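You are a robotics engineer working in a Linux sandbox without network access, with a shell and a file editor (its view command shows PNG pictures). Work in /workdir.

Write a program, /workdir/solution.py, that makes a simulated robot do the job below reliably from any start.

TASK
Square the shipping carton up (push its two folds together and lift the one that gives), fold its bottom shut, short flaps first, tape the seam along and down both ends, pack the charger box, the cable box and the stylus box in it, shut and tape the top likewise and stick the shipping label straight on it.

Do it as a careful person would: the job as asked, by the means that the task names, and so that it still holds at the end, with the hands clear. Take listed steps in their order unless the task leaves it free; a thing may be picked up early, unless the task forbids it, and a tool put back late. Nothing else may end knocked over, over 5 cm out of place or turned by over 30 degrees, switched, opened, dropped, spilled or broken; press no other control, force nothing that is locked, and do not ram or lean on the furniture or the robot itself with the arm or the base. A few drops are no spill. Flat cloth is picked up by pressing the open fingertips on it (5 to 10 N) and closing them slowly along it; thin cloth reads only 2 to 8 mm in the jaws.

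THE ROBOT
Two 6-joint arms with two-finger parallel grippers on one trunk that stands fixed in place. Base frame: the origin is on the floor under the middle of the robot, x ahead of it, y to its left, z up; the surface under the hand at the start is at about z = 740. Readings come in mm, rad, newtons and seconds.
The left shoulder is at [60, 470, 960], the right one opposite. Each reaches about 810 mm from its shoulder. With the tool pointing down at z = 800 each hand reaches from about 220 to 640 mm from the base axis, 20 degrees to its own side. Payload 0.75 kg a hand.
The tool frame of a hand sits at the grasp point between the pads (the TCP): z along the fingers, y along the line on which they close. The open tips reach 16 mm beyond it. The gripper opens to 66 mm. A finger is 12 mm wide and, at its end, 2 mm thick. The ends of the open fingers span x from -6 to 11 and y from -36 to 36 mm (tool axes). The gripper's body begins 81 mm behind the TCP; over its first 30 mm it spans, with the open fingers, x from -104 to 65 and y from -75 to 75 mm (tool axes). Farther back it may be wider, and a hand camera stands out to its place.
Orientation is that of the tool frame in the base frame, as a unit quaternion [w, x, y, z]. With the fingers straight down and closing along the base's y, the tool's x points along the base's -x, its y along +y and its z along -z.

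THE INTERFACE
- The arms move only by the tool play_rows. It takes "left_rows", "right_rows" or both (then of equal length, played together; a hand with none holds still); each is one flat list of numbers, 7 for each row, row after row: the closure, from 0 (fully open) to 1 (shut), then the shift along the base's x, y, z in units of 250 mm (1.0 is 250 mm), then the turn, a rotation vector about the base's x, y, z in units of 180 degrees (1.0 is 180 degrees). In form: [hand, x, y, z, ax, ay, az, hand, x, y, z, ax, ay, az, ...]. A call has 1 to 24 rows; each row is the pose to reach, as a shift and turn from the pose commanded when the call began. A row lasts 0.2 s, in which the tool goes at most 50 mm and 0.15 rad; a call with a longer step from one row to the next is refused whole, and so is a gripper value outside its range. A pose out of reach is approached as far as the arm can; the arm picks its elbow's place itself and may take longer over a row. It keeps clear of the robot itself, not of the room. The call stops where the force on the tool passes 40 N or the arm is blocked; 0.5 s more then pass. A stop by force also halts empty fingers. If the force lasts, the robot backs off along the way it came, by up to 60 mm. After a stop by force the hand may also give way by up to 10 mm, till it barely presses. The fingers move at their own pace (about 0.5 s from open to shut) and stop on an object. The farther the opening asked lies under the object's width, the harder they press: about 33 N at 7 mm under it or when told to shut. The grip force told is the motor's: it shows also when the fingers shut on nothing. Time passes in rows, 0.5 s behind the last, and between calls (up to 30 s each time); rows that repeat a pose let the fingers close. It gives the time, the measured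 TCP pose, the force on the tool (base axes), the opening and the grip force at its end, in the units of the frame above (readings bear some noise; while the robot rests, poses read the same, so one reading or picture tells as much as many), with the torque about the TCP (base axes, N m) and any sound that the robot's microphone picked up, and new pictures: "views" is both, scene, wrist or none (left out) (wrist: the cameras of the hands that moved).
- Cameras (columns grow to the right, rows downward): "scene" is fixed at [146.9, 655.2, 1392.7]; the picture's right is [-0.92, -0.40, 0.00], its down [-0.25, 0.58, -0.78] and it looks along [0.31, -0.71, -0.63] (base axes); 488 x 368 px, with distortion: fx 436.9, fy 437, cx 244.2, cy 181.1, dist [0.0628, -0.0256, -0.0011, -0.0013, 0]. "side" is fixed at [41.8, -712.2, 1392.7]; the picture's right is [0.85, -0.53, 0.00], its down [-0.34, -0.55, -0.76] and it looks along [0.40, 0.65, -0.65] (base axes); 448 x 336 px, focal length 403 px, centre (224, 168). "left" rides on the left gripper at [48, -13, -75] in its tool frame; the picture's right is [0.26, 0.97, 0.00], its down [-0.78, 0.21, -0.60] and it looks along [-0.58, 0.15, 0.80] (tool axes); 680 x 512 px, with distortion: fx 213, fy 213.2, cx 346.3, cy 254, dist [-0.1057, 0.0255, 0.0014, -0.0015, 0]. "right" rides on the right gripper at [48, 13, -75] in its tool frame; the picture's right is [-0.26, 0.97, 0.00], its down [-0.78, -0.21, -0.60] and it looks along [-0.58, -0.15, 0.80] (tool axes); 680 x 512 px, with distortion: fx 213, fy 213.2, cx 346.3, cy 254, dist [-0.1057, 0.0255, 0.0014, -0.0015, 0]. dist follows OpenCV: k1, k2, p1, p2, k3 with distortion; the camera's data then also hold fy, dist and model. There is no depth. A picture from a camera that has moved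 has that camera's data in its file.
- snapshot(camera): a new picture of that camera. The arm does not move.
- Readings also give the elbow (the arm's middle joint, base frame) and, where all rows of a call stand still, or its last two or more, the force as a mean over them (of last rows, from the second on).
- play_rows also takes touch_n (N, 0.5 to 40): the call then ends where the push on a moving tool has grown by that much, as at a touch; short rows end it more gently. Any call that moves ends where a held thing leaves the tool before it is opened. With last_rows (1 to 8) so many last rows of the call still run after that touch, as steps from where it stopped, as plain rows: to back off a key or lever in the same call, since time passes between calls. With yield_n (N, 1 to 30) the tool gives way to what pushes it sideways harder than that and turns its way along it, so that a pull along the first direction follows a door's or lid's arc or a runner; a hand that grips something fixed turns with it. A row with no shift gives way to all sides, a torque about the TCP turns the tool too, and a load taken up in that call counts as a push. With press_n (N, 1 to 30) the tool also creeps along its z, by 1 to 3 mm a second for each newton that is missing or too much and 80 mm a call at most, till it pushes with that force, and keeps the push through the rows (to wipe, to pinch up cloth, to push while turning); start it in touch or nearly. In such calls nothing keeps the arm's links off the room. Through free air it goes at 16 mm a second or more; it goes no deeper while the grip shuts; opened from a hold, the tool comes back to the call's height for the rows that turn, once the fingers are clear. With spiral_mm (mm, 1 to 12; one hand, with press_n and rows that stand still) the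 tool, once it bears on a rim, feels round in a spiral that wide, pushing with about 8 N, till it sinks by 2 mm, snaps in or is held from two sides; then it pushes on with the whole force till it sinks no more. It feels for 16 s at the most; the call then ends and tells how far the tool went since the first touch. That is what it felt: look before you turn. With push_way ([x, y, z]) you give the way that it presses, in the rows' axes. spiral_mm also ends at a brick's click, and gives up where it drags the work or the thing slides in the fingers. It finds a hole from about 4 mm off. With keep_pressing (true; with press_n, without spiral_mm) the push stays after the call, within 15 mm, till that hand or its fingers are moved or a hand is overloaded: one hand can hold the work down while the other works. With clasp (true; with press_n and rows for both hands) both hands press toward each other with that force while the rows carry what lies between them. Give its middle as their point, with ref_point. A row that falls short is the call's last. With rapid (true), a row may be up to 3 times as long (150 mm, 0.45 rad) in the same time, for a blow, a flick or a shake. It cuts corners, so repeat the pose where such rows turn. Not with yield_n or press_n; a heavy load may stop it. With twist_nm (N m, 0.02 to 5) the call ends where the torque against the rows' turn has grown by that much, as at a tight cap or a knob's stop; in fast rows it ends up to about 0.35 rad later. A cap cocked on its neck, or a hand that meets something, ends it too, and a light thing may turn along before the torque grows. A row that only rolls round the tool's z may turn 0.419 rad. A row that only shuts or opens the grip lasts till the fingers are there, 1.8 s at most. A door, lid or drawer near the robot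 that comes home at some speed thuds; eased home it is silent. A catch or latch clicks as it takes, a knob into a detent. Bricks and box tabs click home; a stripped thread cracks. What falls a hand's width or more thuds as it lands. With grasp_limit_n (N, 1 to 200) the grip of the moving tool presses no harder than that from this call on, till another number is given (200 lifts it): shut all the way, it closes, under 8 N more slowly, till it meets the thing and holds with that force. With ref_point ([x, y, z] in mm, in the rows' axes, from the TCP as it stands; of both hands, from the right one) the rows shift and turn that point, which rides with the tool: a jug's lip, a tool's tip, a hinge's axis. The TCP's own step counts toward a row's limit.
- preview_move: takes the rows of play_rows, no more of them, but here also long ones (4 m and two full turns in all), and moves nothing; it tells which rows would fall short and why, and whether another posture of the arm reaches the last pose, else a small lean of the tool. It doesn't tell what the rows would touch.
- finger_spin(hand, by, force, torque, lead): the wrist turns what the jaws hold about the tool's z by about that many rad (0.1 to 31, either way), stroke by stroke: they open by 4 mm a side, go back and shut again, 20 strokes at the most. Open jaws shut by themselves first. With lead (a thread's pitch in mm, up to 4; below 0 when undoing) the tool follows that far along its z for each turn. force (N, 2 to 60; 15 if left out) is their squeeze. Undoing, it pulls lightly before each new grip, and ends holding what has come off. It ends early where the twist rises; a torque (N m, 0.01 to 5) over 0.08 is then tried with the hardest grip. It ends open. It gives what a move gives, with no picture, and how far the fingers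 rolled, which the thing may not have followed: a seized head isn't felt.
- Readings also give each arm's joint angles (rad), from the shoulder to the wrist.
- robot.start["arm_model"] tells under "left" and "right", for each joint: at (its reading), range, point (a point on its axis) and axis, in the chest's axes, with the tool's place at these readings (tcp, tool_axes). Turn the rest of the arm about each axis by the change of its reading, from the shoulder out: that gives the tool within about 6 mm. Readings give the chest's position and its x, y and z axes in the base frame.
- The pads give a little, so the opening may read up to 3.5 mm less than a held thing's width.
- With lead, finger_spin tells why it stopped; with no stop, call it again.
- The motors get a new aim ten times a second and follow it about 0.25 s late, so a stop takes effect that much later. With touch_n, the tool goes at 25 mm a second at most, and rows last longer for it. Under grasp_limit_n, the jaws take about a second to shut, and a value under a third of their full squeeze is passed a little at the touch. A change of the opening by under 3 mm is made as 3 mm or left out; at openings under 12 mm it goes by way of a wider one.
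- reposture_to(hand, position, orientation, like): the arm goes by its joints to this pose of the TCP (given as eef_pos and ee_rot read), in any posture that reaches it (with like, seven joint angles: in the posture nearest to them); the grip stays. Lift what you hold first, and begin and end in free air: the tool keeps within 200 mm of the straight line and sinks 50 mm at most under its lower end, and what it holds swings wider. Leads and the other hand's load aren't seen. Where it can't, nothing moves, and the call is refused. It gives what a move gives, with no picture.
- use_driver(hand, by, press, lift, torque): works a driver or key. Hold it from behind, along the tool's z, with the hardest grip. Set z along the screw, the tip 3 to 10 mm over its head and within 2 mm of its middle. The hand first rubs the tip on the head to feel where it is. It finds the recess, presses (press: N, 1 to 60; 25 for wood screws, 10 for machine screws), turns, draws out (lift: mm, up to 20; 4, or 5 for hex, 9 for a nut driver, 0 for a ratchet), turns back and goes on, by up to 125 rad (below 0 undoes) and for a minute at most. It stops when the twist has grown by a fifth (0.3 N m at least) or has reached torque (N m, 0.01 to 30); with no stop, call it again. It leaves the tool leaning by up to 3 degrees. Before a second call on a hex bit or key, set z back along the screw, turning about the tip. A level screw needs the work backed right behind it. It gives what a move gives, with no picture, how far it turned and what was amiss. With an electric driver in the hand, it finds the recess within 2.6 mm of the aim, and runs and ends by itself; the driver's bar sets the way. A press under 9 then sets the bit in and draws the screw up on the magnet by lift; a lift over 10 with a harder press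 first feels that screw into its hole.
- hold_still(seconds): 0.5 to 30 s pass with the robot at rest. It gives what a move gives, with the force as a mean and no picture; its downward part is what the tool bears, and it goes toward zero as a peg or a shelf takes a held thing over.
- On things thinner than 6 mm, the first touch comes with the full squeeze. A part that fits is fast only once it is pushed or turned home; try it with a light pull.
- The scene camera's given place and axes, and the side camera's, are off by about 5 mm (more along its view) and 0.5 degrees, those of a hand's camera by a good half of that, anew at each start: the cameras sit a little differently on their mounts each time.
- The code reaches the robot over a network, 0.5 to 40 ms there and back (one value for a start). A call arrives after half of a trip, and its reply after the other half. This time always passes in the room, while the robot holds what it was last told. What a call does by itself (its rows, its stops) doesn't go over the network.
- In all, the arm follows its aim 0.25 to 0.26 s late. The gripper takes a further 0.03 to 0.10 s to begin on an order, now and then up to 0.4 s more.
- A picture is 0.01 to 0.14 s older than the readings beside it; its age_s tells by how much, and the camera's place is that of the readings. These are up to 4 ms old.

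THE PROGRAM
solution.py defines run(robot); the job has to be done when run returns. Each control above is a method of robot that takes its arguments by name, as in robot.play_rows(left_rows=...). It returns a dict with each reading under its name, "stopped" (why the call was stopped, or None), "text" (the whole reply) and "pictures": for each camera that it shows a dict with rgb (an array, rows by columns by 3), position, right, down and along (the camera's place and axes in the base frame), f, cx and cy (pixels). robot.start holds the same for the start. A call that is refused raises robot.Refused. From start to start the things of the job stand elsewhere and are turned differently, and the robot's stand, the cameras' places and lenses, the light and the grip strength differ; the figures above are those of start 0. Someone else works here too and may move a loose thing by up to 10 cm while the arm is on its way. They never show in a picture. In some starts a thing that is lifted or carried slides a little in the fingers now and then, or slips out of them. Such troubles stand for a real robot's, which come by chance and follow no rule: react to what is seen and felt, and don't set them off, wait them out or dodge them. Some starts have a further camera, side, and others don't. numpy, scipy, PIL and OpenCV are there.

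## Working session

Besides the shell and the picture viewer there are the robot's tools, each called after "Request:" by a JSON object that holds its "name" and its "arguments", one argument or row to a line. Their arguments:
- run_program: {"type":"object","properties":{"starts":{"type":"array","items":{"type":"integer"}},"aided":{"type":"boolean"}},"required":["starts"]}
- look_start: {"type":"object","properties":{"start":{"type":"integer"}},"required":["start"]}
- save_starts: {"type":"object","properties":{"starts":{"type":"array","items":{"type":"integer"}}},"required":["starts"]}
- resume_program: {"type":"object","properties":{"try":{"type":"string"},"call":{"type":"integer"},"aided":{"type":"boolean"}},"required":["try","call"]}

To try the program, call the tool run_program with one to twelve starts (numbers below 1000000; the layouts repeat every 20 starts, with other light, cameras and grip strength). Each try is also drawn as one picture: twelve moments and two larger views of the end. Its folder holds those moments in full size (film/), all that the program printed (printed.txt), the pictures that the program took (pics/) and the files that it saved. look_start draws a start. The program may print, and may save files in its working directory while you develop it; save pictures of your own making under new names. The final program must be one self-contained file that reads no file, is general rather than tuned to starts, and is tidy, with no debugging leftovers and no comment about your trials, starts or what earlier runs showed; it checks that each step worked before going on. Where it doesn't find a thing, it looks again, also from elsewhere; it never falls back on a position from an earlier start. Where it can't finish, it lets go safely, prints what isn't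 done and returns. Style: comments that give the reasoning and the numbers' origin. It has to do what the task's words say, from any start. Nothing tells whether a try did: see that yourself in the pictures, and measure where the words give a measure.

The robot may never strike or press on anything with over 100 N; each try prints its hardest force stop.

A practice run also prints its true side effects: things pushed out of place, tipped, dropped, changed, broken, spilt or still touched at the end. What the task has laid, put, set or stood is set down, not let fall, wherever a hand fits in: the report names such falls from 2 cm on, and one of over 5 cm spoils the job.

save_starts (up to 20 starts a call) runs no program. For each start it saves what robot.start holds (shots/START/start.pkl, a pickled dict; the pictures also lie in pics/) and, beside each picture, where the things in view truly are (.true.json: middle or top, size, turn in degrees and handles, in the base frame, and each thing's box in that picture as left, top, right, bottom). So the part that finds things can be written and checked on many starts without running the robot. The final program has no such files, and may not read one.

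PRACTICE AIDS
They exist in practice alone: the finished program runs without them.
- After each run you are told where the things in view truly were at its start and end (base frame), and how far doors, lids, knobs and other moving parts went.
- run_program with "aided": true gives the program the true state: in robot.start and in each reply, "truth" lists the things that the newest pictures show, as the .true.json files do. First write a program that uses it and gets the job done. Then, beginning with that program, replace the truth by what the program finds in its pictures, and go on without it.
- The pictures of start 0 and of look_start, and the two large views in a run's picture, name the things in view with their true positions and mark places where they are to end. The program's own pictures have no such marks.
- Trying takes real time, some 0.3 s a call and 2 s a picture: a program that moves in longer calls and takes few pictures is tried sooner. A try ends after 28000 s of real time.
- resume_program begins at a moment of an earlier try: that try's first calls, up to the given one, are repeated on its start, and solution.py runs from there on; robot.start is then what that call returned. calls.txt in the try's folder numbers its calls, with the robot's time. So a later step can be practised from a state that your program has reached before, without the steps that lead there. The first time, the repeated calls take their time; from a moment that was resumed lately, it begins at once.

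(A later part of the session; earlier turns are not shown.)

```bash
cd /workdir; cat src/50_see.py src/90_run.py
```

```text
# ---------------------------------------------------------- finding the things

CELL = 3.0                                  # mm to a pixel of the plan views
# Mixtures of the tones that show the things' edges.
WHITER, BLUER, REDDER, CARD = (0.7, 0.5, 0), (0, 1, 0), (0, 0, -1.5), (1, 0.5, 1.67)
WHOLE_TABLE = (100, 960, -900, 620)


def plan_view(views, colour, height, region):
    """How much each place at this height has the colour, from -1 to 1, by all views; 0 where none sees it."""
    x, y = np.meshgrid(np.arange(*region[:2], CELL), np.arange(*region[2:], CELL))
    points = np.dstack([x, y, np.full(x.shape, TABLE + height)])
    total, weights = 0, 1e-5
    for view in views:
        pixels, sight = view.project(points), view.camera[:3, 3] - points
        # Near and steep views count most.
        weight = view.sees(pixels, points) * np.maximum(sight[..., 2], 0) / (sight ** 2).sum(2)
        total, weights = total + weight * (2 * view.like(colour, pixels) - 1), weights + weight
    return np.float32(total / weights)


def oblong(length, width, x0=0, y0=0):
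    """A shape tells how far each point lies outside it."""
    return lambda x, y: np.maximum(np.abs(x - x0) - length / 2, np.abs(y - y0) - width / 2)


def match(views, colour, height, region, shape, size, yaws, ground=None):
    """The poses at which a shape of this colour, with a rim of another colour or of the ground's, fits best."""
    plan = plan_view(views, colour, height, region)
    rest = plan_view(views, ground, height, region) if ground else -plan
    x, y = np.meshgrid(*[CELL * np.arange(-(size // CELL), size // CELL + 1)] * 2)
    scores = []
    for yaw in np.radians(yaws):
        out = shape(np.cos(yaw) * x + np.sin(yaw) * y, np.cos(yaw) * y - np.sin(yaw) * x)
        scores.append(sum(cv2.filter2D(image, -1, np.float32(part / part.sum() / 2), borderType=cv2.BORDER_CONSTANT)
                          for image, part in ((plan, out < 0), (rest, (out > 0) & (out < 15)))))
    best, which = np.max(scores, 0), np.argmax(scores, 0)
    peaks = np.argwhere((best == ndimage.maximum_filter(best, 25)) & (best > max(best.max() - 0.25, 0.1)))
    return [flat_pose(region[0] + CELL * i, region[2] + CELL * j, yaws[which[j, i]], TABLE + height)
            for j, i in sorted(peaks, key=lambda p: -best[tuple(p)])[:3]]


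def surest(fits):
    """Of (thing, share) pairs the one with the greatest share."""
    return max(fits, key=lambda fit: fit[1], default=(None, 0))


def fit_edges(views, images, outline, start, spread, reaches, signed=True, noise=0.7):
    """Fit a model's numbers to the edges in the views. outline(numbers, view) gives points and tangents, and spread
    how far off each number may be. Gives the numbers, and the share of the visible edges that they explain."""
    numbers = start = np.asarray(start, float)
    steps = np.diag(np.asarray(spread, float))
    for reach in reaches:
        slopes_, misfits, scales, count = [np.zeros((0, len(start)))], [np.zeros(0)], [np.zeros(0)], 0
        for view, image in zip(views, images):
            points, tangents, shown = outline(numbers, view)
            if not shown.any():
                continue
            points, tangents = points[shown], tangents[shown]
            # Reach and misfit are in mm at the thing, since the cameras' own errors are.
            size = np.median(np.linalg.norm(points - view.camera[:3, 3], axis=1)) / view.focal[0]
            pixels, normals, good, seen = view.edges(image, points, tangents, max(reach / size, 2), signed=signed)
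            here, weight = view.project(points), size / (noise + 0.5 * size)
            there = np.array([view.project(outline(numbers + 0.01 * step, view)[0][shown]) for step in steps])
            slopes_.append(weight * ((there - here) * normals).sum(2).T[good] / 0.01)
            misfits.append(weight * ((pixels - here) * normals).sum(1)[good])
            scales.append(np.full(good.sum(), max(0.4 * reach * weight / size, 1)))
            count += seen.sum()
        slope, misfit, prior = np.vstack(slopes_), np.concatenate(misfits), (start - numbers) / spread
        d = np.zeros(len(start))
        for _ in range(8):
            weighted = slope.T / (1 + ((misfit - slope @ d) / np.concatenate(scales)) ** 2)
            d = np.linalg.solve(weighted @ slope + 4 * np.eye(len(d)), weighted @ misfit + 4 * prior)
        numbers = numbers + d * spread
    return numbers, (np.abs(misfit - slope @ d) < 1.5).sum() / (count + 5)


def fit_lying(views, tone, frame, edges, reaches=(8, 5, 3)):
    """Fit the place and turn of a thing on the table. edges(eye) gives its outline as seen from there, in its frame."""
    outlines = {view: edge_points(edges(at(inv(frame), view.camera[:3, 3])), 8) for view in views}

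    def placed(d):
        return frame @ flat_pose(*d, 0)

    def outline(d, view):
        points, tangents = outlines[view]
        return at(placed(d), points), tangents @ placed(d)[:3, :3].T, np.ones(len(points), bool)

    d, share = fit_edges(views, [view.tones @ np.float32(tone) for view in views], outline, (0, 0, 0), (8, 8, 6), reaches)
    return placed(d), share


def loop(corners):
    return list(zip(corners, np.roll(corners, -1, 0)))


def silhouette(size, eye):
    """The edges round a box at the origin as seen from the eye, the box to their left."""
    edges = set()
    for k, s in itertools.product(range(3), (-1, 1)):
        if s * eye[k] > size[k] / 2:
            face = [tuple(np.roll((s, u, s * v), k)) for u, v in ((1, 1), (-1, 1), (-1, -1), (1, -1))]
            edges |= set(zip(face, face[1:] + face[:1]))
    return [np.multiply(edge, size) / 2 for edge in sorted(edges) if edge[::-1] not in edges]


def around(frame, reach):
    return frame[0, 3] - reach, frame[0, 3] + reach, frame[1, 3] - reach, frame[1, 3] + reach


def shade(job, views, *ignore):
    for view in views:
        view.shade(job.rig.blocks(("table", "unknown") + ignore))


def find_table(job, views):
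    """The table's front and left edges: up to them the wood outweighs all else."""
    x0, _, y0, _ = WHOLE_TABLE
    wood = plan_view(views, "brown", 0, WHOLE_TABLE) - 0.1

    def cells(start, a, b):
        return slice(int((a - start) / CELL), int((b - start) / CELL))

    job.front = 450 - CELL * np.argmax(np.cumsum(wood[cells(y0, -600, 200), cells(x0, x0, 450)].mean(0)[::-1]))
    job.left_edge = CELL * np.argmax(np.cumsum(wood[cells(y0, 0, 620), cells(x0, job.front, job.front + 450)].mean(1)))


def spot_leaflet(job, views):
    """Its white face rises from the wood along a 420 mm line, and leans back by 20 degrees."""
    face = [(0, -210, 0), (96, -210, 265), (96, 210, 265), (0, 210, 0)]
    feet = match(views, "white", 0, (job.front + 250, 960, -700, 300),
                 lambda x, y: oblong(24, 420, 12)(x, y) + 99 * (x > 24), 240, range(-40, 41, 2))
    for foot in feet[:1]:
        job.put_leaflet(fit_lying(views, WHITER, foot, lambda eye: loop(face), (15, 8, 4))[0] @ shift(96, 0, 0) @ turn(EZ, 90))
    return bool(feet)


def label_edges():
    return loop([(u * LABEL[0] / 2, v * LABEL[1] / 2, 0) for u, v in ((1, 1), (-1, 1), (-1, -1), (1, -1))])


def find_label(views, height, region):
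    return surest(fit_lying(views, WHITER, frame, lambda eye: label_edges())
                  for frame in match(views, "white", height, region, oblong(*LABEL), 90, range(-90, 90, 4)))


def fit_label_end(view, label):
    """The label's shift, turn and rise as seen from just before its free end, which droops by 2 mm."""
    points, tangents = edge_points(label_edges(), 12)

    def outline(d, _):
        frame = label @ flat_pose(*d) @ turn(EY, -1.1, LABEL[0] / 2 * EX)
        return at(frame, points), tangents @ frame[:3, :3].T, np.ones(len(points), bool)

    return surest(fit_edges([view], [view.tones @ np.float32(WHITER)], outline, (0, 0, 0, rise), (10, 8, 2, 8),
                            (8, 5, 3, 2, 1.5), noise=0.4) for rise in (0, -10, 10))


def spot_label(job, views, region):
    """A white oblong on the feeder, which is 75 mm high, dark, and lies under all of it but one end."""
    shade(job, views, "label", "feeder")
    label, share = find_label(views, 75, region)
    print('   label share %.2f' % share)
    if share < 0.35:
        return False
    dark = plan_view(views, "black", 75, around(label, 120))
    ends = [at(label, [(s * 70, y, 0) for y in range(-45, 46, 10)])[:, :2] - label[:2, 3] for s in (1, -1)]
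    ahead, back = (dark[tuple(((end + 120) / CELL).astype(int).T[::-1])].mean() for end in ends)
    reversed_ = back > ahead if job.label is None else label[:3, 0] @ job.label[:3, 0] < 0
    job.put_label(label @ turn(EZ, 180 * reversed_))
    return True


def spot_gun(job, views, region):
    """The gun, by its red handle and hub. The orange roll tells which way it points and which side is up: after a fall
    it may lie on its back, where the plate covers the hub and half of the roll, or stand on either edge."""
    middle = vec(-90.5, -17.5, 0)

    def circle(radius, angles, z):
        return [(38 + radius * np.cos(a), 10 + radius * np.sin(a), z) for a in np.radians(angles)]

    # For each way to rest: the gun's pose over the table, points where orange shows from above, and how likely it is.
    rests = [(shift(0, 0, 29), circle(46, range(0, 360, 15), 26), 1),
             (shift(0, 0, 21) @ turn(EX, 180), circle(46, range(30, 151, 10), -26), 1),
             (shift(0, 0, 49) @ turn(EY, -21) @ turn(EX, -90), circle(52, range(-130, -29, 10), 5), 0.8),
             (shift(0, 0, 46) @ turn(EY, -7) @ turn(EX, 90), circle(52, range(30, 151, 10), 5), 0.8)]

    def fit(bar, rest, ring, weight):
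        def edges(eye):
            eye = at(inv(rest), eye)
            hub = loop(circle(37, range(0, 360, 20), 26)) * bool(eye[2] > 60)
            return at(rest, hub + [edge + middle for edge in silhouette((125, 21, 28), eye - middle)])

        foot = bar @ pose(-at(rest, middle) * (1, 1, 0) - 43 * EZ)
        foot, share = surest(fit_lying(views, REDDER, foot @ shift(along, 0, 0), edges) for along in (0, -12, 12))
        ring = at(foot @ rest, ring)
        orange = [view.like("orange", pixels)[view.sees(pixels, ring)] for view in views for pixels in [view.project(ring)]]
        return foot @ rest, weight * share * min(np.concatenate(orange).sum() / (sum(map(len, orange)) + 2) / 0.5, 1)

    shade(job, views, "gun")
    bars = match(views, "red", 43, region, oblong(125, 23), 80, range(0, 180, 4))
    gun, share = surest(fit(bar @ turn(EZ, yaw), *rest) for bar in bars for yaw in (0, 180) for rest in rests)
    print('   gun share %.2f' % share)
    if share > 0.35:
        job.put_gun(gun)
    return share > 0.35


BOX_COLOURS = {"stylus box": "black", "cable box": "blue", "charger box": "white"}


def spot_box(job, views, region, box, sizes):
    """The box on the table in this region, lying in one of the ways that the sizes tell; the first is likeliest."""
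    def fits(size):
        for frame in match(views, BOX_COLOURS[box.name], size[2], region, oblong(*size[:2]), size[0] / 2 + 24,
                           range(0, 180, 4), "brown"):
            frame, share = fit_lying(views, BLUER, moved(frame, -size[2] / 2 * EZ), lambda eye: silhouette(size, eye))
            yield (frame, size), share * (1 if size == sizes[0] else 0.85)

    shade(job, views, box.name)
    found, share = surest(fit for size in sizes for fit in fits(size))
    print('   %s share %.2f' % (box.name, share))
    if share < 0.25:
        return False
    frame, box.size = found
    job.put(box, frame if box.frame is None or frame[:3, 0] @ box.frame[:3, 0] > 0 else frame @ turn(EZ, 180))
    return True


# -------------------------------------------------------------- the whole job

BOXES = {"stylus box": (160, 32, 22), "cable box": (96, 45, 24), "charger box": (80, 52, 36)}   # in packing order


class Box:
    def __init__(self, name):
        self.name, self.size, self.frame, self.packed = name, BOXES[name], None, False

    def balls(self, frame):
        length, width, _ = self.size
        return np.c_[at(frame, np.outer(np.linspace(width - length, length - width, 5) / 2, EX)), np.full(5, width / 2)]


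class Job:
    """What is known of the things on the table; it keeps the arms' obstacles in step."""

    def __init__(self, rig):
        self.rig = rig
        self.boxes = {name: Box(name) for name in BOXES}
        self.label = None
        self.carton = None          # till the flat carton is opened
        self.doubts = []            # how else the carton may stand, till it is seen again
        self.mishap = False

    def set_site(self, inset):
        """The site is where both hands reach the standing carton best, but at least this far in from the table's edge."""
        self.site = flat_pose(max(385, self.front + inset), -212, 10)

    def put(self, box, frame):
        box.frame = frame
        self.rig.things[box.name] = [block(frame, box.size)]

    def put_inside(self, box):
        box.packed = True
        self.rig.things.pop(box.name, None)

    def put_gun(self, frame):
        self.gun = frame
        roll_ = [block(frame @ shift(38, 10, 0) @ turn(EZ, yaw), (106, 44, 58)) for yaw in (0, 45, 90, 135)]
        self.rig.things["gun"] = roll_ + [block(frame, (130, 45, 58), (90, -37, 0)), block(frame, (200, 24, 34), (-53, -17.5, 0))]

    def put_label(self, frame):
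        self.label = frame
        # Its glue takes hold of anything that brushes it, so it gets a margin, and nothing may pass under its free end.
        self.rig.things["label"] = [block(frame, (LABEL[0] + 14, LABEL[1] + 14, 82), (0, 0, -34))]
        self.rig.things["feeder"] = [block(frame, (118, 120, 75), (26, 0, -37.5))]

    def put_leaflet(self, frame):
        self.rig.things["leaflet"] = [block(frame @ shift(0, s * 48, 133) @ turn(EX, s * 20), (420, 4, 282)) for s in (-1, 1)]

    def lay_flat(self, frame):
        self.flat = frame
        self.rig.things.update({"carton": [block(frame, (254, 370, 24))], "flaps": [], "worked flaps": []})

    def set_carton(self, carton, worked=()):
        self.carton = carton
        blocks = carton.blocks()
        self.rig.things["carton"] = blocks[:4] + blocks[8:]
        self.rig.things["flaps"] = [blocks[4 + k] for k in range(4) if k not in worked]
        self.rig.things["worked flaps"] = [blocks[4 + k] for k in worked]

    def expect(self, carton):
        self.doubts.append(self.carton)
        self.set_carton(carton)


def lying_room(job, flat):
    """The least gap that the flat carton has here. Its near flaps may overhang the table, but not its walls."""
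    corners = at(flat, [(x, y, 10) for x in (-117, 0, 117) for y in (-175, -60, 60, 175)])
    return min(clearance(np.c_[corners, np.full(12, 10)], job.rig.blocks(("carton", "table", *BOXES))),
               corners[:, 0].min() - job.front + 55)


def squaring_room(job, flat, least):
    """The least gap that the hands and the carton have while it is squared here and stood up at the site.
    The search ends at the first gap that is no more than the least one of interest."""
    rig, skip = job.rig, ("carton", "table", "arm", *BOXES)
    swing = at(flat, [(x, y, z) for x in (-117, 117) for y in (-35, 100, 185, 280) for z in (60, 110, 150)])
    room = min(lying_room(job, flat), clearance(np.c_[swing, np.full(len(swing), 10)], rig.blocks(skip)))
    for hand, runs, opening in (("left", pin_runs, 0), ("right", scoop_runs, 66),
                                ("right", lambda f: lift_runs(lying(f).frame, job.site, -8), 24)):
        room = min(room, rig.best(hand, runs(flat), skip, opening)[2]) if room > least else room
    return room


def plan(job):
    """Choose the place where the carton is squared: the nearest one that has room even if the carton misses it
    by 6 mm and 2 degrees, else the roomiest. The carton has to lie about straight, since a stretched arm is too soft."""
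    job.set_site(110)
    if abs(yaw_of(job.flat)) < 13 and (room := squaring_room(job, job.flat, 2)) > 2:
        return room, job.flat
    places = [flat_pose(x, y, yaw) for x in range(300, 460, 10) for y in range(-390, -150, 20)
              for yaw in (-10, 0, 10, np.clip(yaw_of(job.flat), -10, 10))]
    best = (-25, None)
    for place in sorted(places, key=lambda f: np.dot(gap(f, job.flat), (1, 150))):
        room = np.inf
        for miss in ((-6, 0, 2), (6, 0, -2), (6, 0, 2), (-6, 0, -2)):
            room = min(room, squaring_room(job, place @ flat_pose(*miss, 0), best[0])) if room > best[0] else room
        best = max(best, (room, place), key=lambda b: b[0])
        if best[0] > 2:
            break
    if best[1] is None:
        raise Failed("no room to square the carton")
    return best


def make_room(job):
    room, place = plan(job)
    print('site', job.site[:2, 3], 'flat', job.flat[:2, 3], yaw_of(job.flat), 'place', place[:2, 3], yaw_of(place), room)
    clear_away(job, zones(place, job.site) + zones(job.flat, job.site)[:1])
    need = np.clip(room, -1, 2) - 1
    for attempt in range(10):
        sight_flat(job); print('   flat', job.flat[:2, 3], round(yaw_of(job.flat), 1))
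        if squaring_room(job, job.flat, need) > need and (abs(yaw_of(job.flat)) < 14 or attempt > 4):
            return clear_away(job, zones(job.flat, job.site))
        if not (gap(job.flat, place)[1] > 0.04 and swivel(job, place)):
            drag(job, place)
    raise Failed("the flat carton did not come to its place")


def square(job):
    """The carton's walls spring back, so they have to rest at 70 degrees at least."""
    for _ in range(4):
        angle = 90 + job.carton.skew if job.carton else 0
        if angle > 70:
            return
        if job.carton:
            flat = job.carton.frame @ inv(lying(np.eye(4), angle).frame)
            job.flat = flat_pose(*flat[:2, 3], yaw_of(flat))
        if angle < 12:
            job.carton = None
            job.lay_flat(job.flat)
            make_room(job)
        else:
            clear_away(job, zones(job.flat, job.site))
        open_up(job, angle if job.carton else 2)
        sight_carton(job)
    raise Failed("the carton does not stay open")


def back_off(job):
    """After a mishap the gun goes back to its place, and the hands let go and draw back the way they point."""
    rig = job.rig
    for hand, arm in reversed(rig.arms.items()):
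        with contextlib.suppress(Failed, rig.robot.Refused):
            if len(arm.load) == len(GUN_BALLS) and arm.width > 12:
                rig.line({hand: moved(arm.goal, vec(0, -40, max(TABLE + 420 - arm.goal[2, 3], 0)))})
                return_gun(job)
        with contextlib.suppress(Failed, rig.robot.Refused):
            arm.load = NO_LOAD
            rig.grip({hand: min(arm.width + 14, 66)}, grasp_limit_n=FIRM)
            if arm.goal[2, 3] < TABLE + 280:
                rig.line({hand: arm.goal @ shift(0, 0, -55)})
                rig.line({hand: moved(arm.goal, 50 * EZ)})
    for doubt in job.doubts:
        rig.things["carton"] += doubt.blocks()
    for hand in HANDS:
        with contextlib.suppress(Failed, rig.robot.Refused):
            park(rig, hand)
    if job.carton and "gun" not in rig.things:
        with contextlib.suppress(Failed, rig.robot.Refused):
            seek_gun(job)


def finish(job):
    for hand in HANDS:
        park(job.rig, hand)


STEPS = [("finding the things", survey), ("squaring the carton", square), ("standing it up", stand_up),
         ("folding the bottom shut", fold_shut), ("taping the bottom", tape), ("turning it over", turn_over),
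         ("opening the top", splay), ("packing", pack), ("folding the top shut", fold_shut), ("taping the top", tape),
         ("labelling", stick_label), ("clearing the hands", finish)]


def work_at(job, name, step, attempts=7):
    """Each step goes on from what the cameras show, so after a mishap it is simply begun again."""
    for attempt in range(attempts):
        job.mishap = attempt % 2 == 1
        try:
            if attempt and job.carton:
                sight_carton(job)
            step(job)
            return True
        except Exception as trouble:
            print("Trouble with %s: %s." % (name, trouble))
            back_off(job)
    return False


def run(robot):
    job = Job(Rig(robot))
    for k, step in enumerate(STEPS):
        if not work_at(job, *step):
            print("Not done: " + ", ".join(name for name, _ in STEPS[k:-1]) + ".")
            return
    print("The carton is packed, taped and labelled.")
```

```bash
cd /workdir; cp exp/solution_121.py solution.py; cat src/20_motion.py
```

```text
# ----------------------------------------------------------------------- arms
# The readings come from the motors. What truly holds differs from them by a fixed offset in each
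# joint and a shift of the arm's foot, and the hand's camera sits a little off its place. All poses
# in the task's steps are true ones; Arm converts.

ROW_UNITS = vec(250, 250, 250, np.pi, np.pi, np.pi)
STICTION = vec(3, 10, 7.5, 4, 4, 3) / 1000       # rad that each joint trails its command, measured
SAG = vec(0, 67, 15, 85, 85, 0) / 1e6            # rad for each mm of lever, measured
NO_LOAD = np.zeros((0, 4))


class Arm:
    def __init__(self, hand):
        self.hand = hand
        self.error = np.zeros(15)     # joint offsets (6), shift of the foot (3), camera mount (6)
        self.friction = STICTION
        self.opening = 66.0
        self.load = NO_LOAD           # balls round what the hand holds, in the tool frame

    def read(self, reply):
        w, x, y, z = reply[self.hand + "_ee_rot"]
        self.reading = pose(reply[self.hand + "_eef_pos"], Rotation.from_quat([x, y, z, w]).as_matrix())
        self.joints = np.array(reply[self.hand + "_joint angles"])[[0, 1, 3, 4, 5, 6]]
        self.force = np.array(reply[self.hand + "_force"])
        self.width = reply[self.hand + "_opening"]

    def forget(self):
        """At the start and after a stop the rows count from the command that holds the arm where it is."""
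        self.q, self.way = self.joints, np.zeros(6)
        self.sent = self.command(self.q)

    def true(self, q, error=None):
        error = self.error if error is None else error
        return moved(forward(self.hand, q + error[:6]), error[6:9])

    @property
    def tool(self):
        """Where the tool truly is."""
        return self.true(self.joints) @ inv(forward(self.hand, self.joints)) @ self.reading

    @property
    def goal(self):
        """Where the tool was last told to be."""
        return self.true(self.q)

    def solve(self, tool, flip):
        return inverse(self.hand, moved(tool, -self.error[6:9]), flip) - self.error[:6]

    def trace(self, poses, q):
        """Joint angles along the poses, going on from q; angles run on past their limits."""
        path = []
        for tool in poses:
            both = [self.solve(tool, flip) for flip in (False, True)]
            both = [q + wrap(b - q, 2 * np.pi) for b in both]
            q = min(both, key=lambda b: np.abs(b - q).sum())
            path.append(q)

    def command(self, q, blocked=False, trim=0):
        """The pose to ask for so that the joints, which trail and sag, come to q; blocked ones do not turn."""
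        if not blocked:
            self.way = np.clip(self.way + (q - self.q) / 0.002, -1, 1)
        self.q = q
        # Sag and the shoulder's friction grow with the lever (mm) of the weight beyond each joint.
        tool, axes, points = chain(self.hand, q)
        middles = np.tile((points[3] + tool[:3, 3]) / 2, (6, 1))
        middles[1] = 0.35 * points[2] + 0.4 * points[3] + 0.25 * tool[:3, 3]
        lever = (np.cross(middles - points, -EZ) * axes).sum(1)
        self.friction = STICTION + vec(0, 23e-6, 0, 0, 0, 0) * np.abs(lever)
        return forward(self.hand, q + self.way * self.friction - SAG * lever + trim)

    def balls(self, q, opening=None):
        """Balls (x, y, z, radius) that cover the arm, its hand and its load."""
        half = (self.opening if opening is None else opening) / 2
        tool, _, points = chain(self.hand, q + self.error[:6])
        fingers = [(x, s * (half + y), z, r) for s in (-1, 1) for x, y, z, r in FINGER]
        local = np.vstack([fingers, BODY, (48, 13 * SIDE[self.hand], -80, 21), self.load])
        links = [points[3] + s * (points[2] - points[3]) for s in np.linspace(0, 1, 7)] + [(points[1] + points[2]) / 2]
        centres = np.vstack([at(tool, local[:, :3]), links]) + self.error[6:9]
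        return np.c_[centres, np.r_[local[:, 3], 40, 40, 42, 42, 42, 45, 55, 55]]


# The gripper as balls in the tool frame, from the task sheet and from the hands' views of each other.
FINGER = [(2, 1, 12, 4), (3, 3, 0, 7), (5, 7, -18, 12), (8, 12, -42, 20), (6, 14, -68, 22)]
BODY = [(-5, y, -100, 26) for y in (-56, -28, 0, 28, 56)] + [
    (-55, 0, -108, 28), (-82, 0, -108, 27), (0, 0, -135, 40), (0, 0, -170, 40)]


def block(frame, size, centre=(0, 0, 0)):
    """An obstacle: the inverse of its pose and half its size."""
    return inv(frame @ pose(centre)), np.asarray(size, float) / 2


def clearance(balls, blocks, others=None):
    """The least gap between the balls and the blocks or the other balls."""
    frames, halves = np.array([b[0] for b in blocks]), np.array([b[1] for b in blocks])
    out = np.abs(balls[:, :3] @ frames[:, :3, :3].transpose(0, 2, 1) + frames[:, None, :3, 3]) - halves[:, None]
    gaps = np.linalg.norm(np.maximum(out, 0), axis=2) + np.minimum(out.max(2), 0) - balls[:, 3]
    if others is None:
        return gaps.min()
    apart = np.linalg.norm(balls[:, None, :3] - others[:, :3], axis=2) - balls[:, 3:] - others[:, 3]
    return min(gaps.min(), apart.min())


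def slack(path):
    """How far the joints stay from their limits, in rad."""
    return min((path - LIMITS[:, 0]).min(), (LIMITS[:, 1] - path).min())


def densify(waypoints, mm, rad):
    """Straight lines through the waypoints ({hand: poses}) in steps that all hands take together."""
    lists = list(waypoints.values())
    out = [[] for _ in lists]
    for i in range(1, len(lists[0])):
        steps = int(max(max(np.divide(gap(w[i - 1], w[i]), (mm, rad))) for w in lists)) + 1
        for rows, w in zip(out, lists):
            rows += [blend(w[i - 1], w[i], (k + 1) / steps) for k in range(steps)]
    return dict(zip(waypoints, out))


def between(a, b, rad):
    steps = int(np.abs((b - a) * (2, 2, 1.5, 1, 1, 0.7)).max() / rad) + 1
    return [a + (b - a) * (k + 1) / steps for k in range(steps)]


def find_way(start, goal, free):
    """Joint waypoints from start to goal by two random trees that grow together (RRT-Connect)."""
    def open_line(a, b):
        return all(free(q) for q in between(a, b, 0.05))

    if open_line(start, goal):
        return [start, goal]
    random = np.random.default_rng(0)
    trees = [[[start]], [[goal]]]
    for round_ in range(1500):
        spread = vec(0.4, 0.5, 0.5, 0.6, 0.6, 0.6) * (0.5 + round_ / 150)
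        target = start + (goal - start) * random.uniform(-0.1, 1.1) + random.normal(size=6) * spread
        target = np.clip(target, LIMITS[:, 0] + 0.1, LIMITS[:, 1] - 0.1)
        ends = []
        for tree in trees[::1 if round_ % 2 else -1]:
            branch = min(tree, key=lambda b: np.abs(b[-1] - target).sum())
            reached = list(itertools.takewhile(free, between(branch[-1], target, 0.05)))
            if not reached:
                break
            tree.append(branch + [reached[-1]])
            ends.append(reached[-1])
            target = reached[-1]
        if len(ends) == 2 and np.allclose(*ends):
            way = trees[0][-1] + trees[1][-1][-2::-1]
            way = [start] + [q for a, b in zip(way, way[1:]) for q in between(a, b, 0.3)]
            short = [0]
            while short[-1] < len(way) - 1:
                short.append(next((k for k in range(len(way) - 1, short[-1] + 1, -1)
                                   if open_line(way[short[-1]], way[k])), short[-1] + 1))
            return [way[k] for k in short]
    raise Failed("no free way for the arm")


class Rig:
    """Both arms, and the things that they have to keep clear of."""

    def __init__(self, robot):
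        self.robot = robot
        self.arms = {hand: Arm(hand) for hand in HANDS}
        self.fixed = {name: View(picture).camera for name, picture in robot.start["pictures"].items() if name not in HANDS}
        self.take(robot.start)
        for arm in self.arms.values():
            arm.forget()
        # The robot's platform has its top at z = 833 and its front at x = 175; commands lead the hand by up to 9 mm.
        self.things = {"table": [block(shift(400, 0, TABLE - 100), (3000, 3000, 200))],
                       "robot": [block(shift(0, 0, 815), (368, 1240, 40))]
                       + [block(pose(shoulder(h)), (190, 190, 200), (0, 0, -60)) for h in HANDS]}

    def take(self, reply):
        self.reply = reply
        for arm in self.arms.values():
            arm.read(reply)

    def other(self, hand):
        return self.arms[HANDS[hand == "left"]]

    def blocks(self, ignore=()):
        return [b for name, group in self.things.items() if name not in ignore for b in group]

    def room(self, hand, q, ignore=(), opening=None):
        """The gap between this arm at q and all else."""
        arm, other = self.arms[hand], self.other(hand)
        room = clearance(arm.balls(q, opening)[:-2], self.blocks(ignore), None if "arm" in ignore else other.balls(other.q))
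        if room < 30:
            # The robot keeps clear of its own body by its readings, errors and all.
            as_read = arm.balls(q - arm.error[:6], opening)[:-2] - np.r_[arm.error[6:9], 0]
            room = min(room, clearance(as_read, self.things["robot"]))
        return room

    def play(self, paths, rest=0, blocked=False, **options):
        """Run joint paths of equal length. False if the robot stopped on the way."""
        return self.send({hand: [self.arms[hand].command(q, blocked) for q in paths[hand]] for hand in paths}, rest, **options)

    def send(self, commands, rest=0, **options):
        arms = [self.arms[hand] for hand in commands]
        rows = densify({arm.hand: [arm.sent] + commands[arm.hand] for arm in arms}, 48, 0.145)
        rows = {hand: poses + poses[-1:] * rest for hand, poses in rows.items()}
        for first in range(0, len(rows[arms[0].hand]), 24):
            part = {a.hand + "_rows": [float(x) for t in rows[a.hand][first:first + 24]
                                       for x in (1 - a.opening / 66, *offset(a.sent, t) / ROW_UNITS)] for a in arms}
            self.take(self.robot.play_rows(**part, **options))
            if self.reply["stopped"]:
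                for arm in self.arms.values():
                    arm.forget()
                return False
            if "out of reach" in self.reply["text"]:
                # The call has ended at a pose that is not told; a move to where it is makes it known.
                for arm in arms:
                    arm.forget()
                    with contextlib.suppress(self.robot.Refused):
                        self.reposture(arm.hand, arm.joints)
                return False
            for arm in arms:
                arm.sent = rows[arm.hand][first:first + 24][-1]
        return True

    def line(self, waypoints, speed=100, rest=0, **options):
        """Straight lines through true poses ({hand: pose or poses}), at about this speed in mm/s."""
        waypoints = {hand: [self.arms[hand].goal] + list(np.reshape(w, (-1, 4, 4))) for hand, w in waypoints.items()}
        paths = {hand: self.arms[hand].trace(poses, self.arms[hand].q)
                 for hand, poses in densify(waypoints, speed / 5, min(speed / 1200, 0.12)).items()}
        if min(slack(path) for path in paths.values()) < -0.01:
            raise Failed("a move lies out of the arm's reach")
        while not self.play(paths, rest, **options):
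            # Card that comes free from between open jaws stops a call too, but is no loss: the line goes on from there.
            hand = next((h for h in paths if "(%s hand): the held thing left" % h in str(self.reply["stopped"])), None)
            if not hand or self.arms[hand].opening == 0 or len(paths[hand]) == 1:
                return False
            done = min(np.abs(paths[hand] - self.arms[hand].joints).sum(1).argmin() + 1, len(paths[hand]) - 1)
            paths = {h: path[done:] for h, path in paths.items()}
        return True

    def settle(self, *hands, within=1.5, tries=3):
        """Take out what the joints still lack; only for hands that touch nothing."""
        for _ in range(tries):
            commands = {}
            for arm in (a for a in map(self.arms.get, hands) if gap(a.tool, a.goal)[0] > within):
                # Friction swallows small reversals, so a joint that went too far backs off and comes the same way again.
                q, lack = arm.q, arm.q - arm.trace([arm.tool], arm.q)[0]
                again = (np.abs(lack) > 0.001) & (lack * arm.way < np.abs(lack))
                back = arm.command(q - np.where(arm.way < 0, -0.005, 0.005) * again, trim=lack)
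                commands[arm.hand] = [back] * 3 + [arm.command(q, trim=lack)]
            if not commands or not self.send(commands):
                return
            # Rows are relative, so counting from the plain command keeps the correction for later moves.
            for arm in map(self.arms.get, commands):
                arm.sent = arm.command(arm.q)

    def insist(self, *hands):
        """Ask once more for what soft joints under load have not given."""
        arms = [self.arms[hand] for hand in hands]
        self.move({a.hand: moved(a.goal, np.clip(a.goal[:3, 3] - a.tool[:3, 3], -18, 18)) for a in arms}, 60)

    def grip(self, openings, rest=0, **options):
        for hand, opening in openings.items():
            self.arms[hand].opening = opening
        return self.play({hand: [self.arms[hand].q] for hand in openings}, rest, **options)

    def rate(self, hand, poses, ignore=(), opening=None, enough=15):
        """The better wrist posture for a run of poses: (merit, first joint angles, least gap)."""
        arm = self.arms[hand]
        poses = [poses[0]] + densify({hand: poses}, 25, 0.15)[hand]
        best = (-np.inf, None, -np.inf)
        for flip in (False, True):
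            path = arm.trace(poses, arm.solve(poses[0], flip))
            spare = slack(path)
            if spare < 0.03 or np.abs(path[:, 4]).min() < 0.12:
                continue
            gap_ = min(self.room(hand, q, ignore, opening) for q in path)
            # A straight wrist swings round fast, so it costs merit, as do joints near their ends.
            swing = np.abs(np.diff(path[:, 3])).max(initial=0)
            merit = (min(gap_, enough) + 30 * min(spare, 0.25) - 60 * max(swing - 0.25, 0)
                     - 0.5 * np.abs(path[0] - arm.q).sum() - 2 * max(np.abs(path[:, 3]).max() - 1.6, 0))
            best = max(best, (merit, path[0], gap_), key=lambda b: b[0])
        return best

    def best(self, hand, runs, ignore=(), opening=None, enough=15):
        """Of several runs of poses the best one's number, its first joint angles and its least gap."""
        rated = [self.rate(hand, run, ignore, opening, enough) for run in runs]
        k = max(range(len(runs)), key=lambda k: rated[k][0])
        return k, rated[k][1], rated[k][2]

    def approach(self, hand, runs, ignore=(), least=0, opening=None):
        """Go to where the best of the runs begins; gives its number."""
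        k, q, gap_ = self.best(hand, runs, ignore, opening)
        print("   approach", hand, k, "of", len(runs), "gap %.0f" % gap_, q)
        if gap_ < least:
            raise Failed("the %s hand has no room" % hand)
        self.travel(hand, q)
        self.settle(hand)
        return k

    def move(self, waypoints, speed=100, rest=0, **options):
        """A line that nothing should stop."""
        if not self.line(waypoints, speed, rest, **options):
            raise Failed("a move was stopped (%s)" % (self.reply["stopped"] or "out of reach"))

    def travel(self, hand, goal, ignore=(), margin=30):
        """Go to joint angles, or to a pose, round all that is known to stand in the way."""
        arm = self.arms[hand]
        if np.ndim(goal) == 2:
            goal = self.rate(hand, [goal], ignore)[1]
            if goal is None:
                raise Failed("a place lies out of the arm's reach")
        if np.abs(goal - arm.q).max() < 0.01:
            return
        ends = [(arm.true(q), self.room(hand, q, ignore)) for q in (arm.q, goal)]

        def free(q):
            # The margin narrows toward an end that is itself close to something.
            tool = arm.true(q)
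            need = min(margin, *(gap_ - 2 + 0.15 * gap(tool, end)[0] for end, gap_ in ends))
            return self.room(hand, q, ignore) >= need

        way = find_way(arm.q, goal, free)
        path = [q for a, b in zip(way, way[1:]) for q in between(a, b, 0.11)]
        straight = ndimage.binary_dilation([abs(q[4]) < 0.15 for q in path])
        for by_joints, run in itertools.groupby(zip(straight, path), key=lambda s: s[0]):
            run = [q for _, q in run]
            if not (self.pass_straight(hand, run) if by_joints else self.play({hand: run})):
                raise Failed("the %s arm did not get through" % hand)
        # A move by the joints leaves the command unknown by up to 15 mm.
        if straight.any():
            self.settle(hand, within=4)

    def pass_straight(self, hand, path):
        """Poses do not tell the wrist which way to bend on from straight, so there it goes by its joints:
        in stages that are short enough to keep to the path, and for the robot to accept them."""
        if len(path) <= 6:
            with contextlib.suppress(self.robot.Refused):
                return self.reposture(hand, path[-1])
        half = len(path) // 2
        return half > 0 and self.pass_straight(hand, path[:half]) and self.pass_straight(hand, path[half:])

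    def reposture(self, hand, q):
        arm, tool = self.arms[hand], forward(hand, q)
        x, y, z, w = Rotation.from_matrix(tool[:3, :3]).as_quat()
        self.take(self.robot.reposture_to(hand=hand, position=tool[:3, 3].tolist(), orientation=[w, x, y, z],
                                          like=np.insert(q, 2, 0).tolist()))
        for stopped in self.arms.values() if self.reply["stopped"] else [arm]:
            stopped.forget()
        arm.sent = arm.reading
        return not self.reply["stopped"]
```

```bash
cd /workdir; cat src/30_view.py; cat exp/m120.py exp/go.py; cat /tmp/t1.py; cat runs/122_start501/printed.txt | tail -20; tail -30 runs/122_start501/calls.txt
```

```text
# ------------------------------------------------------------------- pictures

# Lightness, blueness and greenness, measured in the cameras' pictures: of the wood, and counted from that
# the middle and the spread of the other colours.
WOOD = vec(4.55, -0.53, 0)
COLOURS = {name: np.float32(numbers) for name, numbers in {
    "brown": ((0.05, 0, 0.02), (0.3, 0.13, 0.06)), "white": ((0.8, 0.48, 0), (0.22, 0.16, 0.07)),
    "black": ((-0.4, 0.52, 0), (0.35, 0.17, 0.07)), "blue": ((0.1, 1.3, 0), (0.4, 0.28, 0.12)),
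    "red": ((-0.1, -0.45, -0.36), (0.35, 0.22, 0.12)), "orange": ((0, -0.5, 0.1), (0.35, 0.17, 0.09))}.items()}


class View:
    """A picture with its camera's lens and pose (x right, y down, z along)."""

    def __init__(self, picture):
        self.rgb = np.asarray(picture["rgb"], np.uint8)
        self.prepare()
        self.focal = vec(picture["f"], picture.get("fy", picture["f"]))
        self.centre = vec(picture["cx"], picture["cy"])
        self.dist = np.asarray(picture.get("dist", np.zeros(5)), float)
        u, _, v = np.linalg.svd(np.column_stack([picture["right"], picture["down"], picture["along"]]))
        self.camera = pose(picture["position"], u @ v)
        self.free = np.ones(self.rgb.shape[:2], np.uint8)

    def prepare(self):
        height, width = self.rgb.shape[:2]
        self.coarse = np.dstack(np.meshgrid(np.arange(1.5, width, 4), np.arange(1.5, height, 4)))
        self.depth = np.full(self.coarse.shape[:2], 1e4, np.float32)

    @property
    def log(self):
        """Differences of logarithms depend neither on the brightness nor on the colour cast."""
        return np.log(cv2.GaussianBlur(np.float32(self.rgb), (0, 0), 0.8) + 6)

    def tones(self):
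        """Lightness, blueness and greenness of each pixel, counted from those of the table's wood."""
        tones = self.log @ np.float32([[1 / 3, -1, -0.5], [1 / 3, 0, 1], [1 / 3, 1, -0.5]])
        x, y, _ = self.on_plane(self.coarse, TABLE).T
        some = self.sample(tones, self.coarse).reshape(-1, 3)
        wood = (np.abs(some[:, 1:] - WOOD[1:]) < (0.22, 0.1)).all(1) & (np.hypot(x - 450, y + 200) < 600)
        return tones - np.float32(np.median(some[wood], 0) if wood.sum() > 200 else WOOD)

    def likeness(self):
        """For each colour how much each pixel looks like it, from 0 to 255."""
        odds = {name: np.exp(-0.5 * (((self.tones - middle) / spread) ** 2 @ np.ones(3, np.float32)).clip(0, 60))
                for name, (middle, spread) in COLOURS.items()}
        total = sum(odds.values()) + 1e-4
        return {name: np.uint8(255 * odds[name] / total) for name in odds}

    def grain(self):
        """How clearly an edge runs through each pixel, and which way: cosine and sine of twice its normal's angle."""
        gx, gy = (cv2.Sobel(self.tones[..., :2], cv2.CV_32F, *d) / 8 for d in ((1, 0), (0, 1)))
        strength = (gx * gx + gy * gy).sum(2) + 0.025 ** 2
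        return cv2.GaussianBlur(np.dstack([(gx * gx - gy * gy).sum(2) / strength, 2 * (gx * gy).sum(2) / strength]), (0, 0), 1.5)

    def support(self, points, tangents):
        """How much the picture speaks for an edge at each point, or against it; 0 where it is not seen."""
        pixels, normals = self.across(points, tangents)
        (c, s), (x, y) = np.moveaxis(self.sample(self.grain, pixels), -1, 0), np.moveaxis(normals, -1, 0)
        return (c * (x * x - y * y) + s * 2 * x * y - 0.25) * self.sees(pixels, points)

    def like(self, colour, pixels):
        return self.sample(self.likeness[colour], pixels) / 255

    def project(self, points, camera=None):
        """Pixels of points; far off the picture for those behind the lens or outside its field."""
        camera = self.camera if camera is None else camera
        c = (points - camera[:3, 3]) @ camera[:3, :3]
        depth = np.maximum(c[..., 2], 1.0)
        x, y = c[..., 0] / depth, c[..., 1] / depth
        r2 = x * x + y * y
        k1, k2, p1, p2 = self.dist[:4]
        scale = 1 + k1 * r2 + k2 * r2 * r2
        pixels = np.stack([x * scale + 2 * p1 * x * y + p2 * (r2 + 2 * x * x),
                           y * scale + p1 * (r2 + 2 * y * y) + 2 * p2 * x * y], -1) * self.focal + self.centre
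        pixels[(c[..., 2] <= 1) | (r2 > (6 if k2 > 0 else 1))] = -1000
        return pixels

    def rays(self, pixels):
        """Directions in the base frame that the pixels look along."""
        lens = np.array([[self.focal[0], 0, self.centre[0]], [0, self.focal[1], self.centre[1]], [0, 0, 1]])
        plain = cv2.undistortPointsIter(np.asarray(pixels, float).reshape(-1, 1, 2), lens, self.dist, None, None,
                                        (cv2.TERM_CRITERIA_COUNT, 30, 0))[:, 0]
        return np.c_[plain, np.ones(len(plain))] @ self.camera[:3, :3].T

    def on_plane(self, pixels, height):
        rays = self.rays(pixels)
        eye = self.camera[:3, 3]
        return eye + rays * ((height - eye[2]) / np.minimum(rays[:, 2], -1e-3))[:, None]

    def sample(self, image, pixels, border=0):
        flat = np.asarray(pixels, np.float32).reshape(-1, 2)
        padded = np.r_[flat, np.zeros((-len(flat) % 1024, 2), np.float32)].reshape(-1, 1024, 2)
        out = cv2.remap(image, padded, None, cv2.INTER_LINEAR, borderValue=border)
        return out.reshape((-1,) + image.shape[2:])[:len(flat)].reshape(pixels.shape[:-1] + image.shape[2:])

    def sees(self, pixels, points=None):
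        """Which pixels show neither arm; and, given their points, nothing else in front of these."""
        free = self.sample(self.free * 255, pixels) == 255
        if points is None:
            return free
        return free & (self.sample(self.depth, (pixels - 1.5) / 4, 1e4) > np.linalg.norm(points - self.camera[:3, 3], axis=-1))

    def hide(self, balls):
        """Mark what lies behind these balls as not seen."""
        height, width = self.free.shape
        hidden = behind(self.camera[:3, 3], self.rays(self.coarse), balls).reshape(self.depth.shape)
        self.free[np.kron(hidden, np.ones((4, 4)))[:height, :width] > 0] = 0

    def shade(self, blocks):
        """Note how far the sight goes before it meets one of these blocks."""
        depth = first_hit(self.camera[:3, 3], self.rays(self.coarse), blocks)
        self.depth = cv2.erode(depth.reshape(self.depth.shape).astype(np.float32), np.ones((3, 3)))

    def across(self, points, tangents, camera=None):
        """Pixels of points on edges, and the edges' normals there: outward where a face lies to the left."""
        pixels = self.project(points, camera)
        along = self.project(points + tangents, camera) - pixels
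        along /= np.linalg.norm(along, axis=-1, keepdims=True) + 1e-9
        return pixels, np.stack([-along[..., 1], along[..., 0]], -1)

    def edges(self, image, points, tangents, reach, camera=None, signed=True, least=0.05):
        """The strongest step of the image within reach (pixels) across each edge point."""
        pixels, normals = self.across(points, tangents, camera)
        s = np.arange(-reach - 1.5, reach + 1.6, 0.5)
        grid = pixels[:, None] + normals[:, None] * s[:, None]
        sideways = normals[:, None, ::-1] * (1.5, -1.5)
        profile = sum(self.sample(image, grid + k * sideways) for k in (-1, 0, 1)) / 3
        step, s = profile[:, :-4] - profile[:, 4:], s[2:-2]
        step = step if signed else np.linalg.norm(step.reshape(step.shape[:2] + (-1,)), axis=2)
        peaks = (step[:, 1:-1] >= step[:, :-2]) & (step[:, 1:-1] > step[:, 2:])
        # Very strong steps count little more than clear ones, so that the nearer of two wins.
        k = 1 + np.argmax((np.minimum(step, 0.3 + 0.2 * step) * np.exp(-0.5 * (s / reach) ** 2))[:, 1:-1] * peaks, 1)
        a, b, c = (step[np.arange(len(k)), k + d] for d in (-1, 0, 1))
        found = s[k] + 0.5 * np.clip((a - c) / (2 * (a - 2 * b + c) - 1e-9), -0.5, 0.5)
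        seen = self.sees(grid, points[:, None]).all(1)
        return pixels + normals * found[:, None], normals, seen & (b > least) & (b >= np.maximum(a, c)), seen


def behind(eye, rays, balls):
    """Which rays from the eye meet one of the balls (those round the eye itself apart)."""
    centres = balls[:, :3] - eye
    distance = np.linalg.norm(centres, axis=1)
    cos = np.sqrt(1 - np.minimum(balls[:, 3] / distance, 1) ** 2)
    outside = distance > balls[:, 3] + 5
    rays = rays / np.linalg.norm(rays, axis=1, keepdims=True)
    return (rays @ (centres / distance[:, None]).T > cos)[:, outside].any(1)


def first_hit(eye, rays, blocks):
    """How far each ray goes from the eye till it meets a block."""
    rays, depth = rays / np.linalg.norm(rays, axis=1, keepdims=True), np.full(len(rays), 1e4)
    for frame, half in blocks:
        faces = (np.array([-half, half]) - at(frame, eye))[:, None] / (rays @ frame[:3, :3].T + 1e-12)
        enter, leave = faces.min(0).max(1), faces.max(0).min(1)
        depth = np.where((0 < enter) & (enter < leave), np.minimum(depth, enter), depth)
    return depth


def edge_points(segments, count):
    """Points spread over the segments, and the segments' directions at them."""
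    segments = np.asarray(segments, float)
    s = np.linspace(0.07, 0.93, count)[:, None]
    points = segments[:, None, 0] * (1 - s) + segments[:, None, 1] * s
    along = segments[:, 1] - segments[:, 0]
    return points.reshape(-1, 3), np.repeat(along / np.linalg.norm(along, axis=1, keepdims=True), count, 0)


def placed_camera(view, arm, error=None):
    """The true pose of a hand's camera when it took the view."""
    error = arm.error if error is None else error
    told = inv(forward(arm.hand, view.joints)) @ view.told
    return arm.true(view.joints, error) @ nudged(told, error[9:])


def look(rig, name):
    view = View(rig.robot.snapshot(camera=name)["pictures"][name])
    view.name, view.told = name, view.camera
    if name in HANDS:
        view.joints = rig.arms[name].joints
        view.camera = placed_camera(view, rig.arms[name])
    else:
        view.camera = rig.fixed[name]
    view.hide(np.vstack([a.balls(a.joints, a.width) for a in rig.arms.values()]))
    return view


def look_round(rig):
    return [look(rig, name) for name in (*HANDS, *rig.fixed)]


def gaze(rig, hand, target, headings, dips, distance, rolls=(90, -90)):
    """Point the hand so that the target shows between its camera's edge and its fingers."""
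    runs = [[tipped(target, *way, (40, 0, distance))] for way in itertools.product(headings, dips, rolls)]
    _, q, room = rig.best(hand, runs, enough=40)
    if room > 15:
        rig.travel(hand, q)


def viewpoints(rig, hand, target, distances, tilts, count=400):
    """Joint angles, found by chance, at which the hand points at the target from free air."""
    arm, random, found = rig.arms[hand], np.random.default_rng(1), []
    for _ in range(count):
        z = (turn(EZ, random.uniform(0, 360)) @ turn(EX, random.uniform(*tilts)))[:3, :3] @ -EZ
        tool = aim(target - z * random.uniform(*distances), z, random.normal(size=3))
        for flip in (False, True):
            q = arm.solve(tool, flip)
            if slack(q) > 0.2 and abs(q[3]) < 1.5 and abs(q[5]) < 2.2 and abs(q[4]) > 0.25 and rig.room(hand, q) > 30:
                found.append(q)
    return found

_main=main
_restore=restore
def restore(g,S):
    job=_restore(g,S)
    g.take(g.robot.start)
    for a in g.arms.values(): a.forget(); a.opening=66.
    job.set_site(98)
    c=Carton(flat_pose(385,-219,11,TABLE+TOP),0); c.flaps[1]=90; c.flaps[0]=[-18,0,-23,24]; job.set_carton(c)
    for n in('stylus box','cable box'): job.put_inside(job.boxes[n])
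    g.things.pop('charger box')
    sight_carton(job); find_box(job,job.boxes['charger box'])
    S['step']=7
    return job
def state_of(job):
    import copy; g=job.rig
    return copy.deepcopy(dict(job={a:b for a,b in vars(job).items() if a not in('rig','boxes','carton','doubts')},boxes={n:vars(b) for n,b in job.boxes.items()},carton=vars(job.carton) if job.carton else None,things=g.things,fixed=g.fixed,doubts=[vars(c) for c in job.doubts]))
def checkpoint(job,k): save(step=k,**state_of(job))
def restore(g,S):
    job=Job(g)
    if S:
        vars(job).update(S['job'])
        for n,b in S['boxes'].items(): vars(job.boxes[n]).update(b)
        if S['carton']: job.carton=Carton(None); vars(job.carton).update(S['carton'])
    return job
_back_off=back_off
def back_off(job):
    import traceback; e=sys.exc_info(); print('#%d TROUBLE'%job.rig.robot.n,repr(e[1]),' '.join('%s:%d'%(f.name,f.lineno) for f in traceback.extract_tb(e[2]))); st(); snap(); _back_off(job)
def main(g,S):
    job=restore(g,S)
    if S: snap()
    for k in range(S.get('step',0),LAST):
        t=time.process_time(); print('==',k,STEPS[k][0]); ok=work_at(job,*STEPS[k]); print('   cpu %.0f t %.0f'%(time.process_time()-t,g.reply['t']),end=' ')
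        if not ok: print('GAVE UP at',STEPS[k][0]); print('GAVE UP at',STEPS[k][0],file=sys.__stdout__); break
        checkpoint(job,k+1)
    snap()
import sys; sys.argv=sys.argv[:1]
s=open('/workdir/mock.py').read().replace("__name__=='__main__'","False"); exec(s)
with contextlib.redirect_stdout(io.StringIO()): job=setup(7)
job.set_site(98)
for fl in ([-17,0,-24,0],[-17,0,-24,10],[-17,0,-24,15],[-17,0,-24,20],[-17,0,-24,24],[-17,0,-24,30],[-17,0,-24,40],[-17,15,-24,0],[-17,30,-24,0],[-12,0,-24,0],[-12,0,-12,0],[-17,0,-17,0],[-17,0,-17,15],[-25,0,-25,24],[-25,0,-25,30]):
    c=Carton(flat_pose(385,-219,11,TABLE+TOP),-1.5); c.flaps[1]=90; c.flaps[0]=fl; job.set_carton(c)
    print(fl,[{k:round(v[0]) for k,v in holds_at(job,'right',b,packed_frames(job,b),200).items()} for b in job.boxes.values()])
Trouble with labelling: the right hand has no room.
Trouble with labelling: the right hand has no room.
Trouble with labelling: the right hand has no room.
Trouble with labelling: the right hand has no room.
Trouble with labelling: the right hand has no room.
Trouble with labelling: the right hand has no room.
Trouble with labelling: the right hand has no room.
Not done: labelling.
986 1680.2 s play_rows
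987 1683.6 s play_rows
988 1683.6 s snapshot
989 1683.6 s snapshot
990 1683.7 s snapshot
991 1683.7 s snapshot
992 1684.2 s snapshot
993 1684.2 s snapshot
994 1684.3 s snapshot
995 1684.3 s snapshot
996 1685.9 s play_rows
997 1686.6 s play_rows
998 1687.3 s play_rows
999 1690.3 s play_rows
1000 1693.6 s play_rows
1001 1696.5 s play_rows
1002 1699.9 s play_rows
1003 1699.9 s snapshot
1004 1700.0 s snapshot
1005 1700.0 s snapshot
1006 1700.0 s snapshot
1007 1701.7 s snapshot
1008 1701.8 s snapshot
1009 1701.8 s snapshot
1010 1701.8 s snapshot
1011 1704.6 s play_rows
1012 1705.6 s play_rows
1013 1706.3 s play_rows
1014 1709.2 s play_rows
1015 1712.6 s play_rows
```

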